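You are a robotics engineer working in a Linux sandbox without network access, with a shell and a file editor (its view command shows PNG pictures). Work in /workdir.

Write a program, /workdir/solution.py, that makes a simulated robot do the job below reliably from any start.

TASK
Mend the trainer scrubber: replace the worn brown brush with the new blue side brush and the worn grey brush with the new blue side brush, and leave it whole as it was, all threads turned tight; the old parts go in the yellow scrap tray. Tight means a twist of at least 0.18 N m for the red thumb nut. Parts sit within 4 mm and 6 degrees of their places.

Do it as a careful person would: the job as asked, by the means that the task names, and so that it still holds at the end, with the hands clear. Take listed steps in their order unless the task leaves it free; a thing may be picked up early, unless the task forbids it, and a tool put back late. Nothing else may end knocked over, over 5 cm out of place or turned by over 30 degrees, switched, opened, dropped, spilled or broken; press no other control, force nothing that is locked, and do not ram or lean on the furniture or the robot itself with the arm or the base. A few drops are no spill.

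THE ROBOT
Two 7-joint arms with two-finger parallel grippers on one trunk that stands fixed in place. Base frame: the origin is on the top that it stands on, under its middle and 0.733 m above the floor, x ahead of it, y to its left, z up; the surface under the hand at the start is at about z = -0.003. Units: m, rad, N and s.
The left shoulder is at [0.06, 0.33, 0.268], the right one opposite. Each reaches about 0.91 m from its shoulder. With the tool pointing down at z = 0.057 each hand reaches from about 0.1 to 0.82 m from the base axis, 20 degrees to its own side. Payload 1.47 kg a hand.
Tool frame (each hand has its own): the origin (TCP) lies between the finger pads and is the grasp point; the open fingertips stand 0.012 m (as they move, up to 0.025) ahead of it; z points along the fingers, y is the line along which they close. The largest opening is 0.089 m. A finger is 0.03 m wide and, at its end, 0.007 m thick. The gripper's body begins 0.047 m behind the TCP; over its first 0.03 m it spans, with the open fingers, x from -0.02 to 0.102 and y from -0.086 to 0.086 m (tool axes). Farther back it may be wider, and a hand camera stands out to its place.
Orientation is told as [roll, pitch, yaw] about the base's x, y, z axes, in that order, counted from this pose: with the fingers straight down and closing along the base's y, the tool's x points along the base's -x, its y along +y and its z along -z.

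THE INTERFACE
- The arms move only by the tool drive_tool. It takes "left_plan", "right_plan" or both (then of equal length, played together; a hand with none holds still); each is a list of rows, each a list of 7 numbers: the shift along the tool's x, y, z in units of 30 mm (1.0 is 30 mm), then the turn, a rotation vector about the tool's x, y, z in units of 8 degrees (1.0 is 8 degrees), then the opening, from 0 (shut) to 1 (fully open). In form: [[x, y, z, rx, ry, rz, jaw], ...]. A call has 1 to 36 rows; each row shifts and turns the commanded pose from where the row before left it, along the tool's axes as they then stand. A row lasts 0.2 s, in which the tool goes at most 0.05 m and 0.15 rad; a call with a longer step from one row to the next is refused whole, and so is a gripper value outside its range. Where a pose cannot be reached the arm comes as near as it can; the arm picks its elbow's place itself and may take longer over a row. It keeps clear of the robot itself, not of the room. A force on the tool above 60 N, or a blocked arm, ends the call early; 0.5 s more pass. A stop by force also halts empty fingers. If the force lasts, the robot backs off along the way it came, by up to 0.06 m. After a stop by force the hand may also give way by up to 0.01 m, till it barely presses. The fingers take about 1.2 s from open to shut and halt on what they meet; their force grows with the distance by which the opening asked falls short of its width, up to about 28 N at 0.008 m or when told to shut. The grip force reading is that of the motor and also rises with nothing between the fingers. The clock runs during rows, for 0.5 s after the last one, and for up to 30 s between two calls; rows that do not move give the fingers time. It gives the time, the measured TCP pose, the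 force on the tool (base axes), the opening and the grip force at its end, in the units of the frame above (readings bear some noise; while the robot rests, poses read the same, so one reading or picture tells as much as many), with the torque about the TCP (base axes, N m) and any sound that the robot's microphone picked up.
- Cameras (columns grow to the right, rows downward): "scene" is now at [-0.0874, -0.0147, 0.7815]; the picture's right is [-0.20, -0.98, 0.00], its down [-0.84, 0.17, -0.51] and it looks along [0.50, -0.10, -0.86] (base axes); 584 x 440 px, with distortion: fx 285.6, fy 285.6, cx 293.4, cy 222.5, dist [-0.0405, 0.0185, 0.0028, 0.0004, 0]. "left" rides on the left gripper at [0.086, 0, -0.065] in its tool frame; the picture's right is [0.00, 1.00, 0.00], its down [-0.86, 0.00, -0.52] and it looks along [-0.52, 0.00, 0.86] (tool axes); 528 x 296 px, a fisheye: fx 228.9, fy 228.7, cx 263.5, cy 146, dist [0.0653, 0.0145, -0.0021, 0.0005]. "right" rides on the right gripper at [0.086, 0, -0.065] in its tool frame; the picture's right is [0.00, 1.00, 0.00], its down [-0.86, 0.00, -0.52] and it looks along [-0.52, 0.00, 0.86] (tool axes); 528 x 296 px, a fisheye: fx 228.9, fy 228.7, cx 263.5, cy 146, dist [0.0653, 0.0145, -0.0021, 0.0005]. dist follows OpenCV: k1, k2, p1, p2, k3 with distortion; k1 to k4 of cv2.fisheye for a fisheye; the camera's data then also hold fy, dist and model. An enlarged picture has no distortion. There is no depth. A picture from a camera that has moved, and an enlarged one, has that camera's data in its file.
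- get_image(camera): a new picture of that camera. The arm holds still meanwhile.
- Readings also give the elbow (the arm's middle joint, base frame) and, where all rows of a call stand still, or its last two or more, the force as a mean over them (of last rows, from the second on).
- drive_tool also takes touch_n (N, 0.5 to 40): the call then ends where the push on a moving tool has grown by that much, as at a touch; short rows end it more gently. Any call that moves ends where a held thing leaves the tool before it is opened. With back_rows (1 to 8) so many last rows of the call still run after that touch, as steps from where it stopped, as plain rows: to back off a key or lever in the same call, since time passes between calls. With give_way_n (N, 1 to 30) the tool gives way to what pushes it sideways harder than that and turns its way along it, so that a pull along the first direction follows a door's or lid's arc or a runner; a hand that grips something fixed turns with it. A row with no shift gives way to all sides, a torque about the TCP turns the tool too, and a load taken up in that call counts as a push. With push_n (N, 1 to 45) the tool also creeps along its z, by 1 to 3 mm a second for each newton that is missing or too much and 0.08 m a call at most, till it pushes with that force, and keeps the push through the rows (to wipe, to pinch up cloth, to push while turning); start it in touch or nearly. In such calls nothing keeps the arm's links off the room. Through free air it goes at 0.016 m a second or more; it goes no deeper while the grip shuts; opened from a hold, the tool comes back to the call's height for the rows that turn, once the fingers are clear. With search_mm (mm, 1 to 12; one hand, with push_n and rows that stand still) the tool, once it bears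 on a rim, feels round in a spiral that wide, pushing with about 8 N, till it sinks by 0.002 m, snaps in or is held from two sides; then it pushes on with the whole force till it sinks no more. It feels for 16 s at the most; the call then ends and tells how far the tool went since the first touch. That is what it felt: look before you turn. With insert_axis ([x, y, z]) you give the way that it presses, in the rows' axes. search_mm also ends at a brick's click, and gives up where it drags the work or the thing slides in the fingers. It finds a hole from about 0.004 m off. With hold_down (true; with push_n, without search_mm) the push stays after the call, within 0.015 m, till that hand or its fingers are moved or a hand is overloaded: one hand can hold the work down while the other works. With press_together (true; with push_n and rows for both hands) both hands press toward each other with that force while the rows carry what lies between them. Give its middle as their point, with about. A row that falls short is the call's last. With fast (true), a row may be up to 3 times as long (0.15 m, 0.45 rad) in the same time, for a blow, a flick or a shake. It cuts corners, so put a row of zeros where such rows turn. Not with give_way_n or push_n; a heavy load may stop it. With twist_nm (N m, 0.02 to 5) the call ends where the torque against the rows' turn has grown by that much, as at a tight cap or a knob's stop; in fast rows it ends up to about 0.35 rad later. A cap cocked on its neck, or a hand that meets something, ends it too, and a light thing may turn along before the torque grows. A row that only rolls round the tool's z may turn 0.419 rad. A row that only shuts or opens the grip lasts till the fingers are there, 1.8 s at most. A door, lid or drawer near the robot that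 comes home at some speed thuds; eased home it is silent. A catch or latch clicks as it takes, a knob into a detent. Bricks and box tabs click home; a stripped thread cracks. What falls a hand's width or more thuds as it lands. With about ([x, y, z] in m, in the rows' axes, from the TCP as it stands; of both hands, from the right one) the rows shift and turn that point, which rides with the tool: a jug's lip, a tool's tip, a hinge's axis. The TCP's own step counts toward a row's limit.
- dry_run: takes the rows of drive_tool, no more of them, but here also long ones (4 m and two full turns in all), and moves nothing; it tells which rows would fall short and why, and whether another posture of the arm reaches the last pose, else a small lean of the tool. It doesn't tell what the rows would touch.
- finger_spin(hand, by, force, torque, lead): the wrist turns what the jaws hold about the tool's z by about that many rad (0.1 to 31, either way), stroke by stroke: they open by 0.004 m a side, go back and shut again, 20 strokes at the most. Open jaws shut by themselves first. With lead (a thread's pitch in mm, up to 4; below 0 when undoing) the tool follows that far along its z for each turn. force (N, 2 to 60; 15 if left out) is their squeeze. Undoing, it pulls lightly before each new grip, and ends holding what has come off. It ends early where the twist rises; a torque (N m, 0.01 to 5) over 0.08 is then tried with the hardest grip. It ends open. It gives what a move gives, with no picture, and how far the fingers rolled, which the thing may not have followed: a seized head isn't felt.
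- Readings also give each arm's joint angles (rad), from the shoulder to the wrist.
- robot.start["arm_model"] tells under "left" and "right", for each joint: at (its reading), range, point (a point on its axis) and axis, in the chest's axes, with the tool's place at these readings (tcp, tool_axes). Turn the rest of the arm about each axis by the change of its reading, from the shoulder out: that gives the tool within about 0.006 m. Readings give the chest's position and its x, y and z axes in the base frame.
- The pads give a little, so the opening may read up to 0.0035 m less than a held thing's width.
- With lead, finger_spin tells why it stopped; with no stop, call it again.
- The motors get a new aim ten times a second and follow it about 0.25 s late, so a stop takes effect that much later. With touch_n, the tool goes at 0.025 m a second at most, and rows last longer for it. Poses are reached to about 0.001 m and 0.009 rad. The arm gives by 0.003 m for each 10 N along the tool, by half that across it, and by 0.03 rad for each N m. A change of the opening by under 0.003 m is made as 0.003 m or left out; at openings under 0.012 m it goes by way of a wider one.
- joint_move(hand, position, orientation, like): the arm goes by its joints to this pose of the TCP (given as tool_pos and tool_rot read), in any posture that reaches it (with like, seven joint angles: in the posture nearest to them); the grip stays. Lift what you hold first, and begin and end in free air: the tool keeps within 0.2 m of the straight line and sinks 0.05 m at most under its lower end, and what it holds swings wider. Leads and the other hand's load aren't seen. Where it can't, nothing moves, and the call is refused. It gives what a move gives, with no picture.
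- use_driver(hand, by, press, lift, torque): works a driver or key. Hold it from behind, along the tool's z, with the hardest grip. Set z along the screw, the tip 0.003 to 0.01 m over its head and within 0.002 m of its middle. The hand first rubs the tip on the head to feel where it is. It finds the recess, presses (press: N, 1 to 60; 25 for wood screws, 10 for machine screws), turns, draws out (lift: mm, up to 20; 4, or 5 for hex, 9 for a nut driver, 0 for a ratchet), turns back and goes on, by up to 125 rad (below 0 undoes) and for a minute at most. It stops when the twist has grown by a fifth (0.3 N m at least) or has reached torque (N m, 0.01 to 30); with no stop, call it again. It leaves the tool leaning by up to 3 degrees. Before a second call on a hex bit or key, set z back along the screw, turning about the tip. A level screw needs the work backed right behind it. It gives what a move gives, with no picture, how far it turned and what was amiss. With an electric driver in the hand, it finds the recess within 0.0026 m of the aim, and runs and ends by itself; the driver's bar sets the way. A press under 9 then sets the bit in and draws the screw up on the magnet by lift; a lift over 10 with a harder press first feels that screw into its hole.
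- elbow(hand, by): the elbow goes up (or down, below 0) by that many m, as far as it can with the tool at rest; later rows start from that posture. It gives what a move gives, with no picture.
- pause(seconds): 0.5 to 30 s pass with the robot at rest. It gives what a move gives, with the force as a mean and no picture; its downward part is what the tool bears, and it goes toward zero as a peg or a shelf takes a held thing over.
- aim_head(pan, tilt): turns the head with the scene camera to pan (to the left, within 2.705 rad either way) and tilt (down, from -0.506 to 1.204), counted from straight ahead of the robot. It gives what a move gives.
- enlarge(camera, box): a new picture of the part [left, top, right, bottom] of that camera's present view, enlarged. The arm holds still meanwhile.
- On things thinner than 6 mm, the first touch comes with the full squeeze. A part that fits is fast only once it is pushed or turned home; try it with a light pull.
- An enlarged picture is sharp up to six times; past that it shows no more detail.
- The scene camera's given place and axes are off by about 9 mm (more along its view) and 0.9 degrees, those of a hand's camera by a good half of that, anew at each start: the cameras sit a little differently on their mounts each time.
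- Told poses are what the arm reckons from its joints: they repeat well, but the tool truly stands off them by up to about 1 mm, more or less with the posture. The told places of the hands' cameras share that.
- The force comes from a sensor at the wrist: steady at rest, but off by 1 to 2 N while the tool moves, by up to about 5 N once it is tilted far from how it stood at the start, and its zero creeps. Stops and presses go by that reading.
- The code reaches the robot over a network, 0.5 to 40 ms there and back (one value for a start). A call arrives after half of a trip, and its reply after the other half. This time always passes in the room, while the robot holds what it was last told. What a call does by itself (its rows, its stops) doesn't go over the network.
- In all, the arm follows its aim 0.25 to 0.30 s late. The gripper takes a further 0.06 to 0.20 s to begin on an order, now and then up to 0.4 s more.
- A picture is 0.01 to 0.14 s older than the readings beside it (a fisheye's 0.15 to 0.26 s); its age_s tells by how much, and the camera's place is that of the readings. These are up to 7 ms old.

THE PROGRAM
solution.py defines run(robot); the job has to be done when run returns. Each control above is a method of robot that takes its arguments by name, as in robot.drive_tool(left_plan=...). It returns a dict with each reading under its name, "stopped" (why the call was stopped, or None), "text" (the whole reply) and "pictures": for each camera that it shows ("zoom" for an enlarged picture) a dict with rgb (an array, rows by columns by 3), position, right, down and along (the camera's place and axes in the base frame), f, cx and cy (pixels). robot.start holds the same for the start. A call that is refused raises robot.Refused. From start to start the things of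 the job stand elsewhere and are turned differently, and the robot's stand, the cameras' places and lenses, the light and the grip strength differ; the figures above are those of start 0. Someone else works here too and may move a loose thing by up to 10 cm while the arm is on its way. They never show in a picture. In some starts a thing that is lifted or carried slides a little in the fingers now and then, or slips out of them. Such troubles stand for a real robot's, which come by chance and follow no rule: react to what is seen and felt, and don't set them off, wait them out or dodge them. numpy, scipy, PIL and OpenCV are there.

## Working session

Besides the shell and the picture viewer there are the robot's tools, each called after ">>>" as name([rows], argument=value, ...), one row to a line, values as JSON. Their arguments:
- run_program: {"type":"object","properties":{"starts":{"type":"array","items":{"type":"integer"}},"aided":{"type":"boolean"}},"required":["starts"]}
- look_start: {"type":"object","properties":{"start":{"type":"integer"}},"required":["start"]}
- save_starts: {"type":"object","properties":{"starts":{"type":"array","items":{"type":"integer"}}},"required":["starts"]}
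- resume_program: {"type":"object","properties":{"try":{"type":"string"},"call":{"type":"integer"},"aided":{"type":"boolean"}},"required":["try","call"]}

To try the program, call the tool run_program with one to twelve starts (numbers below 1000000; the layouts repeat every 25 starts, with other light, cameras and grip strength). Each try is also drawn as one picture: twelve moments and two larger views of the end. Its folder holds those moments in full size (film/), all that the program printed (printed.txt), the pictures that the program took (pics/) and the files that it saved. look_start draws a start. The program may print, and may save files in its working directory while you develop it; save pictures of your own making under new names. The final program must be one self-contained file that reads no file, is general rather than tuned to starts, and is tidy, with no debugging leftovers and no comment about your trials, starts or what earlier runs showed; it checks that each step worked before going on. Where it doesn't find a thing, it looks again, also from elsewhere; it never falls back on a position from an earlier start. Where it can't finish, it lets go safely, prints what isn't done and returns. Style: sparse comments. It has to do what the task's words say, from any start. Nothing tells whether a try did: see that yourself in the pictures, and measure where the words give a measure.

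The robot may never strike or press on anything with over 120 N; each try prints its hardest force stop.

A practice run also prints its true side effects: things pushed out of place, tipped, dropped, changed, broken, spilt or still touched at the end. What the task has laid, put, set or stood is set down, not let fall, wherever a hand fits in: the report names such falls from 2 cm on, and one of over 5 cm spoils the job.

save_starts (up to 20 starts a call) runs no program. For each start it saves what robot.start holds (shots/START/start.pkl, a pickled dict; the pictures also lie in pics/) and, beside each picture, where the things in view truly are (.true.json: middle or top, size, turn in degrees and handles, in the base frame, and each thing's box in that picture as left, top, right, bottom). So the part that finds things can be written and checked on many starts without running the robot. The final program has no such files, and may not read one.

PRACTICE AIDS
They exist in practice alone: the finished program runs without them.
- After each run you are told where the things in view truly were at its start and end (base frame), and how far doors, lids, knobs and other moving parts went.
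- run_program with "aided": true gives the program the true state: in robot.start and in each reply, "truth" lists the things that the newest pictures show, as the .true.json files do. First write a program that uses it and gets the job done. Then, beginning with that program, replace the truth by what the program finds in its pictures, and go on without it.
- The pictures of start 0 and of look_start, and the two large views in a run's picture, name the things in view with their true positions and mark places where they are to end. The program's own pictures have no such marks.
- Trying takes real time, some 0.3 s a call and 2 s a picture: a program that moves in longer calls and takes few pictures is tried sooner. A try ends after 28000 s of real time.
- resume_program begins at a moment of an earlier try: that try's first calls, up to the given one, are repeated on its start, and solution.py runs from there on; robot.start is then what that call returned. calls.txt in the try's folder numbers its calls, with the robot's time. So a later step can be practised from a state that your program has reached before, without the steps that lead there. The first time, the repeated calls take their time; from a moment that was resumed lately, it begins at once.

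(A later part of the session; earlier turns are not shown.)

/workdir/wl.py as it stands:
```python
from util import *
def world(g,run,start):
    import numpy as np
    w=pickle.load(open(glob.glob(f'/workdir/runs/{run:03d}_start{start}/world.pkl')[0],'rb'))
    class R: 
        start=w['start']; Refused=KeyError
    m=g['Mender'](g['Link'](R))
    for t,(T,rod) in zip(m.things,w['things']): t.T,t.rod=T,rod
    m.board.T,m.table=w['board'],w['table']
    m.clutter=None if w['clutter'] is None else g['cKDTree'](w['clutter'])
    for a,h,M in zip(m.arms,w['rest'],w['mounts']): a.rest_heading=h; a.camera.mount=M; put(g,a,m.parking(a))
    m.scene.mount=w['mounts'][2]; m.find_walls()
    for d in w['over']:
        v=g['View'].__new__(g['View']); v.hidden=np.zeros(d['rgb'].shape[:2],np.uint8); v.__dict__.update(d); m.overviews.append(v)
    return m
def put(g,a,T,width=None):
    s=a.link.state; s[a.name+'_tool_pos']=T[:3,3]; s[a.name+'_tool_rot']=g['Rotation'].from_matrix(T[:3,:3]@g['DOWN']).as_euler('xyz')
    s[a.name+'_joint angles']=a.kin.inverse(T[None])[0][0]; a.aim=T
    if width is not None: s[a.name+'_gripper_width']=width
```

View /workdir/pics/m.png

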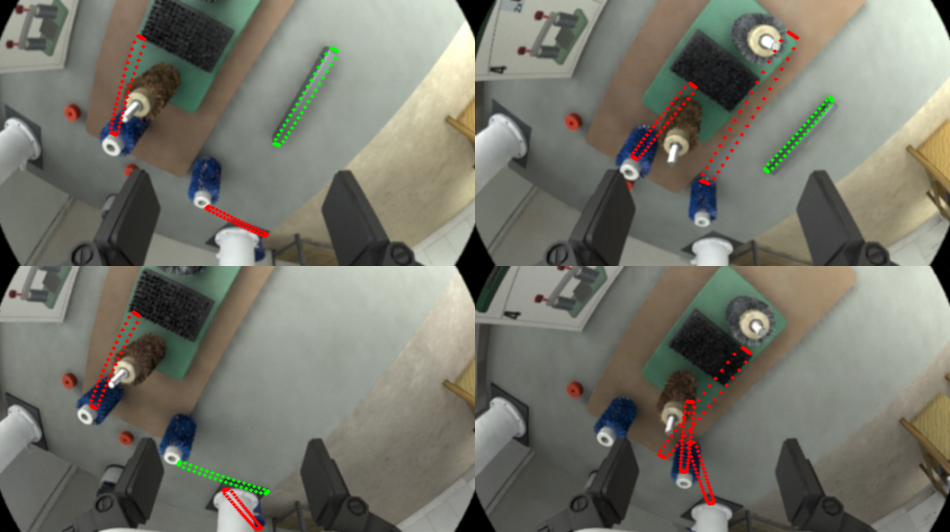

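```bash
cd /workdir; wc -l src/*.py; cat src/60_lookout.py
```

```text
  131 src/10_geom.py
  197 src/20_arm.py
  135 src/30_view.py
   42 src/35_stereo.py
  130 src/40_colour.py
  198 src/45_edges.py
  233 src/50_world.py
  417 src/60_lookout.py
  344 src/70_handler.py
  159 src/80_job.py
 1986 total
# ---------------------------------------------------------------- finding things

class Lookout(Planner):
    """Finds the parts and keeps track of them."""

    def __init__(self, link):
        super().__init__(link)
        self.scene, self.overviews, self.inspector = Camera(link, "scene"), [], None
        self.base, self.tray = Thing("base", "scrubber"), Thing("tray", "scrap tray")
        self.bar = Thing("bar", "tie bar", rod=1)
        self.rods = {rod: Thing("rod", "rod", rod=rod) for rod in (-1, 1)}
        self.nuts = [Thing("nut", "first thumb nut", rod=-1), Thing("nut", "second thumb nut", rod=1)]
        self.worn = [Thing("worn", "worn brown brush", rod=-1), Thing("worn", "worn grey brush", rod=1)]
        self.new = [Thing("new", "first blue brush"), Thing("new", "second blue brush")]
        self.things = [self.base, self.tray, self.bar, *self.rods.values(), *self.nuts, *self.worn, *self.new]

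    def seat(self, thing, rod):
        """The part's pose when it sits in its place on that rod."""
        foot = {"nut": SEAT_Z, "bar": SHOULDER_Z, "rod": 0}.get(thing.kind, PLATE[2])
        return self.base.T @ pose([0 if thing is self.bar else rod * ROD_X, 0, foot + thing.height / 2])

    def set_base(self, T):
        self.base.T, self.table = T, T[2, 3] - BOARD[2]
        for thing in self.things:
            if thing.rod:
                thing.T = self.seat(thing, thing.rod)

    def level(self, point):
        """The height of the table, the board or the scrubber's base under the point."""
        height = self.table
        for T, size in (self.board.T, BOARD), (self.base.T, PLATE), (self.base.T, MAT * [1, 1, 0.5]):
            height = np.where(np.all(np.abs(apply(inv(T), point)[..., :2]) < size[:2] / 2, -1), T[2, 3] + size[2], height)
        return height

    def masked(self, view, thing=None):
        """Hides the arms in the picture, and whatever else might be taken for that part."""
        rivals = {"nut": ["nut"], "new": ["new"], "worn": ["worn", "new"], "tray": ["worn"]}.get(thing and thing.kind, [])
        for arm in self.arms:
            view.hide(arm.distance)
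            if arm.load:
                arm.load[0].T = arm.pose @ arm.load[1]
        for other in self.things:
            if other.kind in rivals and other is not thing and other.T is not None and other.lost_at is None:
                view.hide(other.distance)
        if thing in self.worn:
            view.hide(lambda points: box_distance(points, self.base.T, MAT) - 0.003)
        return view

    def gaze(self, point):
        d = point - self.scene.expect().eye
        self.link("aim_head", pan=float(np.clip(np.arctan2(d[1], max(d[0], 0.05)), -1.5, 1.5)),
                  tilt=float(np.clip(np.arctan2(-d[2], norm(d[:2])), 0, 1.2)))
        return self.masked(self.scene.wide())

    def head_sweep(self):
        for arm in self.arms:
            self.park(arm)
        return [self.gaze(rot_z(pan) @ [0.4, 0, 0]) for pan in (0.9, -0.9, 0)]

    def fly_over(self):
        """Pictures from both hands at three places high over the table."""
        def move_both(goals):
            ways = [line(arm.aim, goal, 0.04) for arm, goal in zip(self.arms, goals)]
            rows = np.arange(max(map(len, ways)))
            plans = {f"{arm.name}_plan": arm.rows(way[np.minimum(rows, len(way) - 1)])
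                     for arm, way in zip(self.arms, ways)}
            if self.link("drive_tool", **plans)["stopped"]:
                raise Trouble("the arms were stopped while looking round")
            for arm, goal in zip(self.arms, goals):
                arm.aim = goal

        turns = [rot([0, 0.3, 0]) @ rot_z(0.2 * arm.side) @ DOWN for arm in self.arms]
        move_both([pose([*arm.aim[:2, 3], 0.47], R) for arm, R in zip(self.arms, turns)])
        shots = []
        for x, y, z in (0.385, 0.17, 0.51), (0.34, 0.245, 0.53), (0.3, 0.165, 0.53):
            move_both([pose([x, y * arm.side, z], R) for arm, R in zip(self.arms, turns)])
            shots.append([self.masked(arm.camera.wide()) for arm in self.arms])
        return dict(zip(self.arms, zip(*shots)))

    def map_clutter(self, points):
        """Keeps those points that belong to no known thing as things to stay clear of."""
        self.clutter = None
        points = solid(points[(points[:, 2] > self.table + 0.045) & (self.distance(points) > 0.04)])
        self.clutter = cKDTree(points) if len(points) else None

    def survey(self):
        shots = self.fly_over()
        points = np.vstack([stereo_points(views) for views in shots.values()])
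        self.overviews = [view for views in shots.values() for view in views]
        self.map_clutter(points)
        if not (self.find_scrubber(self.overviews + [self.scene.expect()]) or self.find_scrubber(self.head_sweep())):
            raise Trouble("the scrubber was not found")
        self.map_clutter(points)
        self.find_walls()
        for arm in self.arms:
            self.choose_rest(arm)
            self.park(arm)
        for arm in self.arms:
            self.calibrate(arm)
            for view in shots[arm]:
                view.T = view.told @ arm.camera.mount
        self.inspect(arm)
        self.set_base(shifted(self.base.T, UP * (self.feel(arm, self.bar.T @ pose(UP * BAR[2] / 2)) - self.bar.top[2])))
        self.tell_ends(self.inspect(arm))
        self.park(arm)
        self.calibrate_scene()
        for thing in (self.tray, *self.new):
            self.search(thing, self.overviews)
        self.map_clutter(points)

    def find_scrubber(self, views):
        found = [scrubber_sighting(view, self.table + BOARD[2]) for view in views]
        likely, T = max(found, key=lambda option: option[0])
        if likely > 0.3:
            if self.base.T is not None and T[:3, 0] @ self.base.T[:3, 0] < 0:
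                T = T @ pose(R=rot_z(np.pi))
            self.set_base(T)
        return likely > 0.3

    def find_walls(self):
        """Where the room rises beside the work, a bare wall may stand nearer still, even next to a shoulder."""
        for normal in np.outer([1, -1], self.base.T[:3, 1]) if self.clutter else ():
            far = self.clutter.data @ normal
            far = far[far > self.base.at @ normal + 0.5]
            if len(far) > 40:
                shoulder = max(arm.kin.shoulder @ normal for arm in self.arms)
                self.walls.append((normal, max(np.percentile(far, 10) - 0.12, shoulder + 0.13)))

    def choose_rest(self, arm):
        """An idle hand waits over the strip that the work is laid out on, away from the walls."""
        def aside(point):
            return abs(apply(inv(self.base.T), point)[1])

        limit = max(aside(arm.kin.shoulder) + 0.02, 0.32)
        arm.rest_heading = min(-arm.side * np.linspace(0, 0.6, 13),
                               key=lambda h: max(aside(arm.kin.shoulder + rot_z(h) @ [REST_REACH, 0, 0]), limit))

    def sight_nut(self, camera, near):
        """A close picture of the standing nut near that point, and where its middle seems to be."""
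        view = camera.zoom(near, 0.04)
        guesses = [near] + [T[:3, 3] for _, T in sightings(view, "nut", near[2] - NUT_H / 2)]
        fits = [standing_fit(view, nut_edges, pose(guess)) for guess in guesses if norm(guess - near) < 0.05]
        T, score = max(fits, key=lambda fit: fit[1])
        if score < 0.35:
            raise Trouble("a thumb nut was not where it was expected")
        return view, T[:3, 3]

    def calibrate(self, arm):
        """Feels how high the nearer nut stands, and learns from pictures of it how the hand's camera sits."""
        nut = min(self.nuts, key=lambda nut: abs(norm((nut.at - arm.kin.shoulder)[:2]) - 0.5))
        arm.jaw = SPAN
        self.travel(arm, arm.above(nut.at + UP * 0.12, -1.6))
        found = sightings(arm.camera.wide(), "nut", nut.at[2] - NUT_H / 2, nut.at)
        centre = min((T[:3, 3] for _, T in found), key=lambda p: norm(p - nut.at), default=nut.at)
        sights = []
        for wrist, *offset in ((-1.6, 0, 0, 0.055), (1.54, 0, 0, 0.055), (1.2, 0.05, 0.08, 0.075),
                               (0, 0.02, 0, 0.16), (-0.8, 0.03, -0.08, 0.075)):
            options = arm.above(centre, wrist + np.array([0, 0.6, -0.6] if offset[0] else [0])) @ pose(-np.array(offset))
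            self.travel(arm, options[np.argmax(np.minimum(self.merit(arm, options, SPAN), 0.7))])
            sights.append(self.sight_nut(arm.camera, centre))
        centre = (sights[0][1] + sights[1][1]) / 2
        centre[2] = self.feel(arm, pose(centre + UP * NUT_H / 2)) - NUT_H / 2
        centre += arm.camera.calibrate([(*sight, centre) for sight in sights], 0.02)
        self.set_base(shifted(self.base.T, centre - nut.at))

    def feel(self, arm, top):
        """Touches the top with the fingertips; gives its height."""
        arm.jaw = 0.014
        options = top @ pose(UP * (tip_ahead(arm.jaw) + 0.018), rot_z([0, np.pi]) @ DOWN)
        self.travel(arm, options[np.argmin(np.abs(arm.kin.inverse(options)[0][:, 6]))], 0.001)
        if not arm.shift(-UP * 0.04, 0.0016, touch_n=3.5):
            raise Trouble("the hand touched nothing where it should")
        self.link.settle()
        height = arm.pose[2, 3] - tip_ahead(arm.width)
        arm.shift(UP * 0.04)
        return height

    def calibrate_scene(self):
        view, sights = self.gaze(self.base.at), []
        for nut in self.nuts:
            with contextlib.suppress(Trouble):
                sights.append((*self.sight_nut(self.scene, nut.at), nut.at))
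        self.scene.calibrate(sights, 0)
        view.T = view.told @ self.scene.mount
        self.overviews.append(view)
        under = shifted(self.base.T, -UP * BOARD[2]) @ pose(R=rot_z(np.linspace(-0.1, 0.1, 11)))
        self.board.T = edge_search(view, lambda eye: slab_edges(eye, BOARD), under, 0.04, 0.002)

    def tell_ends(self, view):
        """Turns the base's axes so that the brown brush is on the first rod."""
        def brownness(brush):
            bristles = np.vstack([ring(0.02, z, 24) for z in (0, 0.015, 0.03)])
            bristles = bristles[bristles[:, 1] * np.sign(apply(inv(brush.T), view.eye)[1]) > 0.016]
            r, _, b = sample(view.rgb, view.project(apply(brush.T, bristles))).mean(0)
            return r / b

        if brownness(self.worn[0]) < brownness(self.worn[1]):
            self.set_base(self.base.T @ pose(R=rot_z(np.pi)))

    def scrubber_edges(self, eye):
        plate = slab_edges(eye)
        edges = [plate[plate[:, 1] * eye[1] > 0]]
        for thing in self.things:
            covered = {"rod": any(nut.rod == thing.rod for nut in self.nuts), "new": self.bar.rod, "worn": self.bar.rod}
            if thing.rod and not covered.get(thing.kind):
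                offset = apply(inv(self.base.T), self.seat(thing, thing.rod)[:3, 3])
                edges.append(EDGES[thing.kind](eye - offset) + np.r_[offset, 0, 0, 0])
        return np.vstack(edges)

    def inspect(self, arm):
        """Measures where the scrubber stands now."""
        for _ in range(3):
            options = np.array([self.base.T @ pose([x, 0, STUD_Z], rot_z(yaw) @ DOWN) @ pose([-0.02, 0, -0.085])
                                for x in (0, -0.04, 0.04) for yaw in (-1.57, 1.57, -1.1, 1.1, -2.0, 2.0)])
            arm.jaw = SPAN
            self.travel(arm, options[np.argmax(self.merit(arm, options, SPAN) - 0.02 * (np.arange(len(options)) // 2))])
            view = arm.camera.zoom(self.base.at + UP * 0.06, 0.14)
            turned = self.base.T @ pose(R=rot_z(np.linspace(-0.1, 0.1, 15)))
            T = edge_search(view, self.scrubber_edges, turned, 0.02, 0.001)
            T, score = edge_fit(view, self.scrubber_edges, T, [0.01, 0.01, 0, 0, 0, 0.05])
            if score > 0.3:
                self.set_base(T)
                self.refine_base(arm)
                for thing in self.things:
                    if thing.kind in EDGES and not thing.rod and thing.T is not None and thing.lost_at is None:
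                        thing.rod = self.rod_through(thing, thing.T)
                self.inspector = arm
                return view
            self.find_scrubber(self.head_sweep())
        raise Trouble("the scrubber was not made out")

    def refine_base(self, arm):
        """Goes by the studs, or by the nuts that hide them."""
        with contextlib.suppress(Trouble):
            ends = []
            for rod in self.rods:
                nut = next((nut for nut in self.nuts if nut.rod == rod), None)
                ends.append(self.sight_nut(arm.camera, nut.at)[1] if nut else self.sight_stud(arm, rod))
            d, centre = ends[1] - ends[0], np.mean(ends, 0)
            if abs(norm(d[:2]) - 2 * ROD_X) < 0.002:
                self.set_base(pose([*centre[:2], self.base.at[2]], rot_z(np.arctan2(d[1], d[0]))))

    def sight_stud(self, arm, rod):
        view = arm.camera.zoom(self.rods[rod].top, 0.03)
        T = edge_search(view, stud_edges, [self.rods[rod].T], 0.0025, 0.0003)
        T, score = edge_fit(view, stud_edges, T, [0.002, 0.002, 0, 0, 0, 0], 0.0006)
        if score < 0.35:
            raise Trouble("a stud was not where it was expected")
        return T[:3, 3]

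    def look_at(self, point, distance):
        """Brings the hand that gets there best to where its camera sees the point."""
        options = []
        for arm, lean in itertools.product(self.arms, (0, 0.3, 0.6, 0.9)):
            outward = rot(rot_z(arm.heading(point)) @ [0, -lean, 0])
            wrists = np.linspace(-2.4, 2.4, 7)
            poses = pose(point, outward @ arm.above(point, wrists)[:, :3, :3]) @ pose([0, 0, -distance])
            merit = self.merit(arm, poses, SPAN)
            worth = merit - 0.4 * lean - 0.02 * np.abs(wrists) - 0.2 * norm(arm.pose[:3, 3] - point)
            options += [(w, arm, T) for w, T in zip(worth[merit > 0], poses[merit > 0])]
        if not options:
            raise Trouble("no hand gets near enough to look")
        _, arm, T = max(options, key=lambda option: option[0])
        arm.jaw = SPAN
        self.travel(arm, T, 0.005)
        return arm

    def is_another(self, thing, point):
        alike = self.new + self.worn if thing.is_brush else self.nuts if thing in self.nuts else []
        return any(t is not thing and t.T is not None and norm(t.at - point) < 1.3 * t.radius for t in alike)

    def suspects(self, thing, views):
        """Where the pictures agree that such a part may be, the likeliest place first."""
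        found = [s for view in views for s in sightings(view, thing.kind, self.table + 0.006 * (thing is not self.tray))]
        found = [(1 / (1 + (misfit / 0.002) ** 2), T) for misfit, T in found
                 if not self.is_another(thing, T[:3, 3]) and norm(T[:3, 3] - self.base.at) < 0.75]
        while found:
            T = max(found, key=lambda s: s[0] + sum(w for w, T in found if norm(T[:3, 3] - s[1][:3, 3]) < 0.02))[1]
            found = [s for s in found if norm(s[1][:3, 3] - T[:3, 3]) > 0.05]
            yield T

    def search(self, thing, views=()):
        """Looks closely wherever the part may be, until it is found."""
        def guesses():
            if thing.lost_at is not None:
                yield shifted(last, (thing.lost_at - last[:3, 3]) * [1, 1, 0])
            if last is not None:
                yield last
            if thing.kind in COLOUR:
                yield from itertools.islice(self.suspects(thing, views), 3)
                yield from itertools.islice(self.suspects(thing, self.head_sweep()), 3)
            for x, y in (-0.25, 0), (0.25, 0), (0, -0.18), (0, 0.12), (-0.3, -0.2), (0.3, -0.2):
                yield self.base.T @ pose([x, y, 0.02])

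        last = thing.T
        for guess in guesses():
            thing.T = last
            with contextlib.suppress(Trouble):
                spot = np.r_[guess[:2, 3], self.table + 0.04]
                near_scrubber = self.base.distance(spot) < 0.1
                arm = self.look_at(spot, 0.22 if near_scrubber or thing.kind in ("bar", "tray") else 0.17)
                thing.T = guess
                if self.measure(arm, thing):
                    thing.lost_at = None
                    return
        thing.T = last
        raise Trouble(f"the {thing.name} was not found")

    def measure(self, arm, thing):
        """Updates the part's pose from the hand's camera; tells whether it was seen."""
        if thing is self.tray:
            return self.measure_tray(arm)
        if thing is self.bar:
            return self.measure_bar(arm)
        for T in self.candidates(arm, thing):
            T = self.close_fit(arm, thing, T) if T[2, 2] > 0.9 else self.lying_fit(arm, thing, T)
            if T is not None and not self.is_another(thing, T[:3, 3]) and self.is_borne(thing, T):
                thing.T, thing.rod = T, self.rod_through(thing, T)
                return True
        return False

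    def is_borne(self, thing, T):
        """Tells a real part from a printed one, which seems to float or to be sunk in the table."""
        foot = T[:3, 3] - UP * (thing.height / 2 if T[2, 2] > 0.9 else thing.radius)
        if self.rod_through(thing, T) or -0.012 < foot[2] - self.table < BOARD[2] + 0.016:
            return True
        return any(t.distance(foot) < 0.016 for t in self.things if t is not thing and t.T is not None)

    def rod_through(self, thing, T):
        for rod in self.rods:
            off = inv(self.seat(thing, rod)) @ T
            in_line = abs(off[0, 0] if thing is self.bar else off[2, 2]) > 0.99 and norm(off[:2, 3]) < 0.004
            if in_line and T[2, 3] - thing.height / 2 < self.base.at[2] + STUD_Z - 0.002:
                return rod
        return 0

    def candidates(self, arm, thing):
        """Rough poses for the part, the likeliest first."""
        T = thing.T
        if thing.upright:
            yield T
        view = self.masked(arm.camera.wide(), thing)
        level = T[2, 3] - thing.height / 2 if self.rod_through(thing, T) else self.level(thing.at)
        found = [T for _, T in sightings(view, thing.kind, level, thing.at)]
        if thing.kind == "nut":
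            found += touching_nuts(view, level)
        found = [T for T in found if not self.is_another(thing, T[:3, 3]) and norm((T[:3, 3] - thing.at)[:2]) < 0.3]
        yield from sorted(found, key=lambda T: norm((T[:3, 3] - thing.at)[:2]))[:4]

    def close_fit(self, arm, thing, T):
        view = arm.camera.zoom(apply(T, UP * thing.height / 2), 0.115 if thing is self.bar else 0.04)
        T, score = standing_fit(view, EDGES[thing.kind], T)
        return T if score > 0.46 else None

    def lying_fit(self, arm, thing, T):
        view = self.masked(arm.camera.zoom(T[:3, 3], thing.height / 2 + 0.035), thing)
        found = sightings(view, thing.kind, self.level(T[:3, 3]), T[:3, 3])
        if not found or found[0][0] > 0.004 or found[0][1][2, 2] > 0.9:
            return None
        T = found[0][1]
        if thing.kind == "nut":
            return T
        ends, scores = T @ pose(R=rot([[0, 0, 0], [np.pi, 0, 0]])) @ pose(UP * 0.002), []
        for end in ends:
            along = end @ pose(np.outer(np.linspace(-0.006, 0.006, 13), UP))
            hub = edge_search(view, lying_edges, along, [0, 0.004], 0.0008)
            scores.append(edge_fit(view, lying_edges, hub, [0.002, 0.002, 0.002, 0.02, 0.02, 0])[1])
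        return ends[np.argmax(scores)]

    def measure_bar(self, arm):
        T = self.close_fit(arm, self.bar, self.bar.T) if self.bar.upright and self.bar.lost_at is None else None
        if T is None:
            heights = self.table + np.array([0.016, 0.028, 0.045, 0.07, 0.095, 0.12, 0.145])
            guesses = bar_sightings(self.masked(arm.camera.wide()), self.bar.at, heights)
            fits = [fallen_bar_fit(arm.camera.zoom(guess[:3, 3], 0.12), guess) for guess in guesses]
            T = max([(None, 0.5)] + fits, key=lambda fit: fit[1])[0]
        if T is not None:
            self.bar.T, self.bar.rod = T, self.rod_through(self.bar, T)
        return T is not None

    def measure_tray(self, arm):
        view, level = self.masked(arm.camera.wide(), self.tray), self.table + TRAY[2] / 2
        hulls = [h for h in blobs(view, "yellow", 60) if norm(view.on_level(middle(h), level) - self.tray.at) < 0.22]
        if not hulls:
            return False
        hull, R = np.vstack(hulls), self.tray.T[:3, :3]
        guesses = [pose([*self.tray.at[:2], level], R), *pose(view.on_level(middle(hull), level), rot_z([0, -0.6, 0.6]) @ R)]
        fits = [outline_fit(view, hull, BODY["tray"], guess, [0.03, 0.03, 0, 0.3]) for guess in guesses]
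        T, misfit = fits[np.argmin([misfit for _, misfit in fits] - np.array([0.001, 0, 0, 0]))]
        if misfit < 0.012:
            self.tray.T = T
        return misfit < 0.012

    def measure_load(self, arm):
        """Looks how the part sits in the fingers now."""
        thing, held = arm.load
        self.check_grip(arm, thing)
        shape, T, is_bar, view = EDGES[thing.kind], arm.pose @ held, thing is self.bar, arm.camera.expect()
        if T[2, 2] < 0.9 or not view.shows(view.project(apply(T, UP * thing.height / 2))):
            return False
        view = arm.camera.wide() if is_bar else arm.camera.zoom(apply(T, UP * (thing.height / 2 - 0.006)), 0.038)
        pitches = rot(np.outer([0, -0.04, 0.04, -0.08, 0.08] if is_bar else [0], arm.pose[:3, 1]))
        poses = [pose(T[:3, 3] - UP * slid, R @ T[:3, :3])
                 for slid in np.arange(-0.0015, min(thing.height, 0.028), 0.0015) for R in pitches]
        freedom = np.array([0.001, 0.001, 0.001, 0.004, 0.03 if thing.kind != "nut" else 0.015, 0.005 * is_bar])
        stayed = edge_fit(view, shape, T, freedom, 0.0007)
        slid = edge_fit(view, shape, edge_search(view, shape, poses, [0.01, 0.001], 0.0007), freedom * [9, 1, 9, 1, 1, 1])
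        T, score = slid if slid[1] > stayed[1] + 0.05 else stayed
        if score > 0.3:
            arm.load = thing, inv(arm.pose) @ T
        return score > 0.3

    def check_grip(self, arm, thing):
        if not -0.0045 < arm.width - 2 * thing.radius < 0.003:
            raise Trouble(f"the {thing.name} is not in the fingers as it should be")
```

```bash
cd /workdir; cat src/45_edges.py; cat t_b.py
```

```text
# Edges of the parts, as rows of a point and its tangent, for an eye given in the part's axes.

def circle_edge(radius, z, n=36, x=0.0):
    points = ring(radius, z, n)
    return np.c_[points + [x, 0, 0], np.cross(UP, points) / radius]


def straight_edge(a, b, n):
    return np.c_[np.linspace(a, b, n), np.tile(unit(np.subtract(b, a)), (n, 1))]


def flank_edges(eye, radius, low, high, n):
    spread = np.arccos(min(radius / max(norm(eye[:2]), 1e-6), 1))
    feet = rot_z(np.arctan2(eye[1], eye[0]) + np.array([-spread, spread])) @ [radius, 0, 0]
    return np.vstack([straight_edge(p + UP * low, p + UP * high, n * (spread > 1)) for p in feet])


def nut_edges(eye):
    foot = circle_edge(0.0158, -0.0079, 48)
    return np.vstack([circle_edge(0.0156, 0.0081, 48), circle_edge(0.0045, NUT_H / 2, 24),
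                      flank_edges(eye, NUT_R, -0.007, 0.007, 5), foot[foot[:, :2] @ eye[:2] > NUT_R ** 2]])


def rim_edge(eye, radius, z, chamfer, n):
    """The chamfered top of a cylinder; seen aslant, the far side shows one edge and the near side two."""
    outer, inner = circle_edge(radius, z - chamfer, n), circle_edge(radius - chamfer, z, n)
    facing = np.sum((eye - outer[:, :3]) * (unit(outer[:, :3] * [1, 1, 0]) + UP), 1) > 0
    return np.vstack([outer[facing], inner[~facing | np.roll(~facing, n // 2)]])


def stud_edges(eye):
    tip = STUD_Z / 2
    return np.vstack([circle_edge(0.0028, tip, 24), flank_edges(eye, 0.004, tip - 0.0125, tip - 0.0025, 10)])


def hub_edges(eye):
    top = BRUSH_H / 2
    return np.vstack([rim_edge(eye, HUB_R, top, 0.001, 48), circle_edge(BORE_R, top, 32),
                      flank_edges(eye, HUB_R, top - 0.009, top - 0.002, 8)])


def side_edges(eye, radius, end, length):
    """The bare end of a brush that lies on its side."""
    way = np.sign(end)
    rim = circle_edge(radius, end - 0.0007 * way, 48)
    return np.vstack([rim[(rim[:, :2] @ eye[:2] > radius ** 2) != (eye[2] * way > end * way)],
                      flank_edges(eye, radius, end - length * way, end - 0.0015 * way, 8)])


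def lying_edges(eye):
    return np.vstack([side_edges(eye, HUB_R, BRUSH_H / 2, 0.009), side_edges(eye, FOOT_R, -BRUSH_H / 2, 0.004)])


def bar_edges(eye):
    x, y, z = BAR / 2 - [0.0002, 0.0002, 0.0004]
    edges = []
    for s in (-1, 1):
        edges += [straight_edge([0.01 - x, s * y, z], [x - 0.01, s * y, z], 24),
                  straight_edge([s * x, -0.005, z], [s * x, 0.005, z], 8), circle_edge(HOLE_R, z, 20, s * ROD_X)]
    return np.vstack(edges)


def bar_side_edges(eye):
    x, y, z = BAR / 2 - 0.0003
    return np.vstack([[*straight_edge([0.01 - x, y, s * z], [x - 0.01, y, s * z], 16),
                       *straight_edge([s * x, y, -0.005], [s * x, y, 0.005], 12)] for s in (-1, 1)])


def slab_edges(eye, size=PLATE):
    """The outline of a flat box, from its underside."""
    edges = []
    for axis, s in itertools.product((0, 1), (-1, 1)):
        out, along = s * np.eye(3)[axis], np.eye(3)[1 - axis] * (size[1 - axis] / 2 - 0.015)
        centre = out * size[axis] / 2 + UP * (0.001 if eye @ out > size[axis] / 2 else size[2] - 0.001)
        edges.append(straight_edge(centre - along, centre + along, 30))
    return np.vstack(edges)


EDGES = {"nut": nut_edges, "bar": bar_edges, "new": hub_edges, "worn": hub_edges, "rod": stud_edges}


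def edge_field(rgb, blur):
    """The contrast at each pixel, as a vector at twice the angle of the edge's normal."""
    image = cv2.GaussianBlur(np.log(rgb.astype(np.float32) + 20), (0, 0), blur)
    gx, gy = (cv2.Sobel(image, cv2.CV_32F, *d) * blur / 3 for d in ((1, 0), (0, 1)))
    field = np.stack([(gx * gx - gy * gy).mean(2), (2 * gx * gy).mean(2)], -1)
    return field / np.sqrt(norm(field) + 1e-9)[..., None]


def roughness(view, patches):
    """The strongest contrast within each patch of points; 1 where the picture does not show it all."""
    pixels = view.project(patches)
    contrast = cv2.dilate(norm(edge_field(view.rgb, 1.0)), np.ones((3, 3)))
    return np.where(view.shows(pixels), sample(contrast, pixels), 1).max(-1)


def in_picture(view, edges, T):
    """Pixels, normals and doubled normals of the edges."""
    pixels = view.project(apply(T, edges[:, :3]))
    x, y = np.moveaxis(unit(view.project(apply(T, edges[:, :3] + 1e-4 * edges[:, 3:])) - pixels), -1, 0)
    return pixels, np.stack([y, -x], -1), np.stack([y * y - x * x, -2 * x * y], -1)


def edge_score(field, pixels, doubled):
    found = sample(field, pixels)
    return (np.sum(found * doubled, -1) / (norm(found) + 0.07)).mean(-1)


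def edge_search(view, shape, poses, reach, grain):
    """The best match among the poses, each slid in its own plane."""
    field = edge_field(view.rgb, max(0.8, 0.6 * grain * view.scale(poses[0][:3, 3])))
    steps = [np.arange(-(r // grain), r // grain + 1) * grain for r in np.broadcast_to(reach, 2)]
    slides = np.stack(np.meshgrid(*steps, 0), -1).reshape(-1, 3)
    best = (-1, poses[0])
    for T in poses:
        edges, moves = shape(apply(inv(T), view.eye)), slides @ T[:3, :3].T
        scores = edge_score(field, view.project(apply(T, edges[:, :3]) + moves[:, None]), in_picture(view, edges, T)[2])
        if scores.max() > best[0]:
            best = scores.max(), shifted(T, moves[scores.argmax()])
    return best[1]


def edge_fit(view, shape, guess, freedom, window=0.0015):
    """Pulls the part's edges onto those of the picture; gives the pose and how well they agree."""
    scale, freedom = view.scale(guess[:3, 3]), np.asarray(freedom)
    field, u = edge_field(view.rgb, max(0.8, 0.00015 * scale)), np.zeros(6)
    for width in np.maximum(np.geomspace(window, 0.0006, 4) * scale, 2):
        T = nudged(guess, u * freedom)
        edges = shape(apply(inv(T), view.eye))
        pixels, normals, doubled = in_picture(view, edges, T)
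        offsets = np.linspace(-width, width, 41)
        profile = np.sum(sample(field, pixels[:, None] + offsets[:, None] * normals[:, None]) * doubled[:, None], -1)
        peaks = (profile[:, 1:-1] > np.maximum(profile[:, :-2], 0)) & (profile[:, 1:-1] >= profile[:, 2:])
        strength = peaks * (profile / (np.abs(profile) + 0.15) * np.exp(-0.7 * (offsets / width) ** 2))[:, 1:-1]
        target = pixels + offsets[1:-1][strength.argmax(1), None] * normals
        weight = strength.max(1) * view.shows(target) * np.sqrt(40 / len(edges))

        def misfit(u):
            gap = np.sum((view.project(apply(nudged(guess, u * freedom), edges[:, :3])) - target) * normals, 1)
            return np.r_[weight * gap / (1 + (4 * gap / width) ** 2) ** 0.35 / max(0.0002 * scale, 0.5), u]

        u = least_squares(misfit, u, max_nfev=15).x
    T = nudged(guess, u * freedom)
    return T, edge_score(field, *in_picture(view, edges, T)[::2])


def standing_fit(view, shape, T):
    """Finds the upright part within a centimetre of that pose."""
    is_bar, tilt = shape is bar_edges, 0.02 * (shape is hub_edges)
    if is_bar:
        T = edge_search(view, shape, T @ pose(R=rot_z(np.linspace(-0.06, 0.06, 9))), 0.008, 0.0008)
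    else:
        sight = apply(T, shape(UP)[0, 2] * UP) - view.eye
        depths = np.outer([0, -0.004, 0.004, -0.008, 0.008], sight / sight[2])
        T = edge_search(view, shape, shifted(T, depths), 0.01, 0.0006)
    return edge_fit(view, shape, T, [0.01, 0.01, 0.01, tilt, tilt, 0.03 * is_bar])


BAR_STANCES = (bar_edges, np.eye(3)), (bar_side_edges, rot([np.pi / 2, 0, 0]))


def bar_sightings(view, near, heights):
    """Level poses for the likeliest oblongs of the bar's size with their tops at those heights."""
    steps, found = np.arange(-160, 161) * 0.002, []
    for height in heights:
        plane = np.stack(np.broadcast_arrays(near[0] + steps, near[1] + steps[:, None], height), -1)
        pixels = view.project(plane)
        field = edge_field(sample(view.rgb, pixels), 0.9)
        field *= (cv2.erode(np.uint8(view.shows(pixels)), np.ones((5, 5))) / (norm(field) + 0.07))[..., None]
        for (shape, R), turn in itertools.product(BAR_STANCES, rot_z(np.arange(0, np.pi, 0.03))):
            points, (x, y, _) = shape(UP)[:, :3] @ (turn @ R).T, turn @ R @ shape(UP)[:, 3:].T
            template = np.zeros((101, 101, 2), np.float32)
            np.add.at(template, tuple(np.int32(points[:, 1::-1].T / 0.002 + 50.5)), np.c_[y * y - x * x, -2 * x * y])
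            _, score, _, (column, row) = cv2.minMaxLoc(cv2.matchTemplate(field, template / len(x), cv2.TM_CCORR))
            found.append((score, pose(plane[row + 50, column + 50] - UP * BAR[2] / 2, turn)))
    chosen = []
    for score, T in sorted(found, key=lambda sighting: -sighting[0]):
        if score > 0.3 and all(angle_between(T[:3, 3] - view.eye, C[:3, 3] - view.eye) > 0.12 for C in chosen):
            chosen.append(T)
    return chosen[:3]


def fallen_bar_fit(view, T):
    """Finds the bar near that pose, whether it lies flat, on its side or with one end up."""
    top, fits = apply(T, UP * BAR[2] / 2), []
    sight = unit(top - view.eye)
    ways = rot(np.outer([0, -0.07, 0.07, -0.15, 0.15, -0.27, 0.27, -0.42, 0.42], unit(np.cross(sight, T[:3, 0]))))
    x = (rot_z([0, -0.02, 0.02])[:, None] @ ways @ T[:3, 0]).reshape(-1, 3)
    y = unit(np.cross(UP, x))
    tops = top + np.outer(np.linspace(-0.024, 0.024, 7), sight)
    for (shape, R), height in zip(BAR_STANCES, BAR[:0:-1]):
        poses = pose(tops[:, None], np.stack([x, y, np.cross(x, y)], -1)).reshape(-1, 4, 4) @ pose(-UP * height / 2)
        edges = (shape(UP).reshape(-1, 3) @ R.T).reshape(-1, 6)
        best = edge_search(view, lambda eye: edges, poses, [0.02, 0.008], 0.0012) @ pose(R=R)
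        fits.append(edge_fit(view, shape, best, [0.01, 0.01, 0.01, 0, 0.04, 0.04]))
    return fits[0] if fits[0][1] > max(fits[1][1] - 0.1, 0.48) else fits[1]


from wl import *
load_src(globals())
import cv2
ims=[]
def after(run,s,call):
    # first wide pictures after the drop
    d=f'runs/{run:03d}_start{s}/'
    t=float(open(d+'calls.txt').read().split('\n')[call-1].split()[1])
    return [f for f in sorted(glob.glob(d+'pics/*t.png')) if int(os.path.basename(f)[:3])>call*1.15]
for run,s,call,n in (25,16,235,6),(25,11,233,6),(25,15,235,1),(25,13,251,1):
    m=world(globals(),run,s)
    for f in after(run,s,call)[:n]:
        a=m.arms['right' in f]; v=View(pic(f),a.camera.mount,a.camera.gain); t0=time.time()
        put(globals(),a,v.told@inv(a.camera.on_tool),0.088); v.hide(a.distance)
        G=bar_sightings(v,v.on_level(v.c,0),m.table + np.array([0.016, 0.028, 0.045, 0.07, 0.095, 0.12, 0.145]))
        t1=time.time()-t0
        F=[fallen_bar_fit(v,g) for g in G]
        print(s,f[-13:-4],'%.0f %.0fs'%(t1,time.time()-t0),[(T[:3,3].round(3).tolist(),round(float(T[2,2]),2),round(float(sc),2)) for T,sc in F])
        im=v.rgb[...,::-1].copy()
        for T,sc in F: draw(globals(),v,bar_edges if T[2,2]>0.6 else bar_side_edges,T,im,(0,255,0) if sc>0.5 else (0,0,255))
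        ims.append(im)
grid([ims[i] for i in (0,1,6,7)],2,sc=0.9)
```

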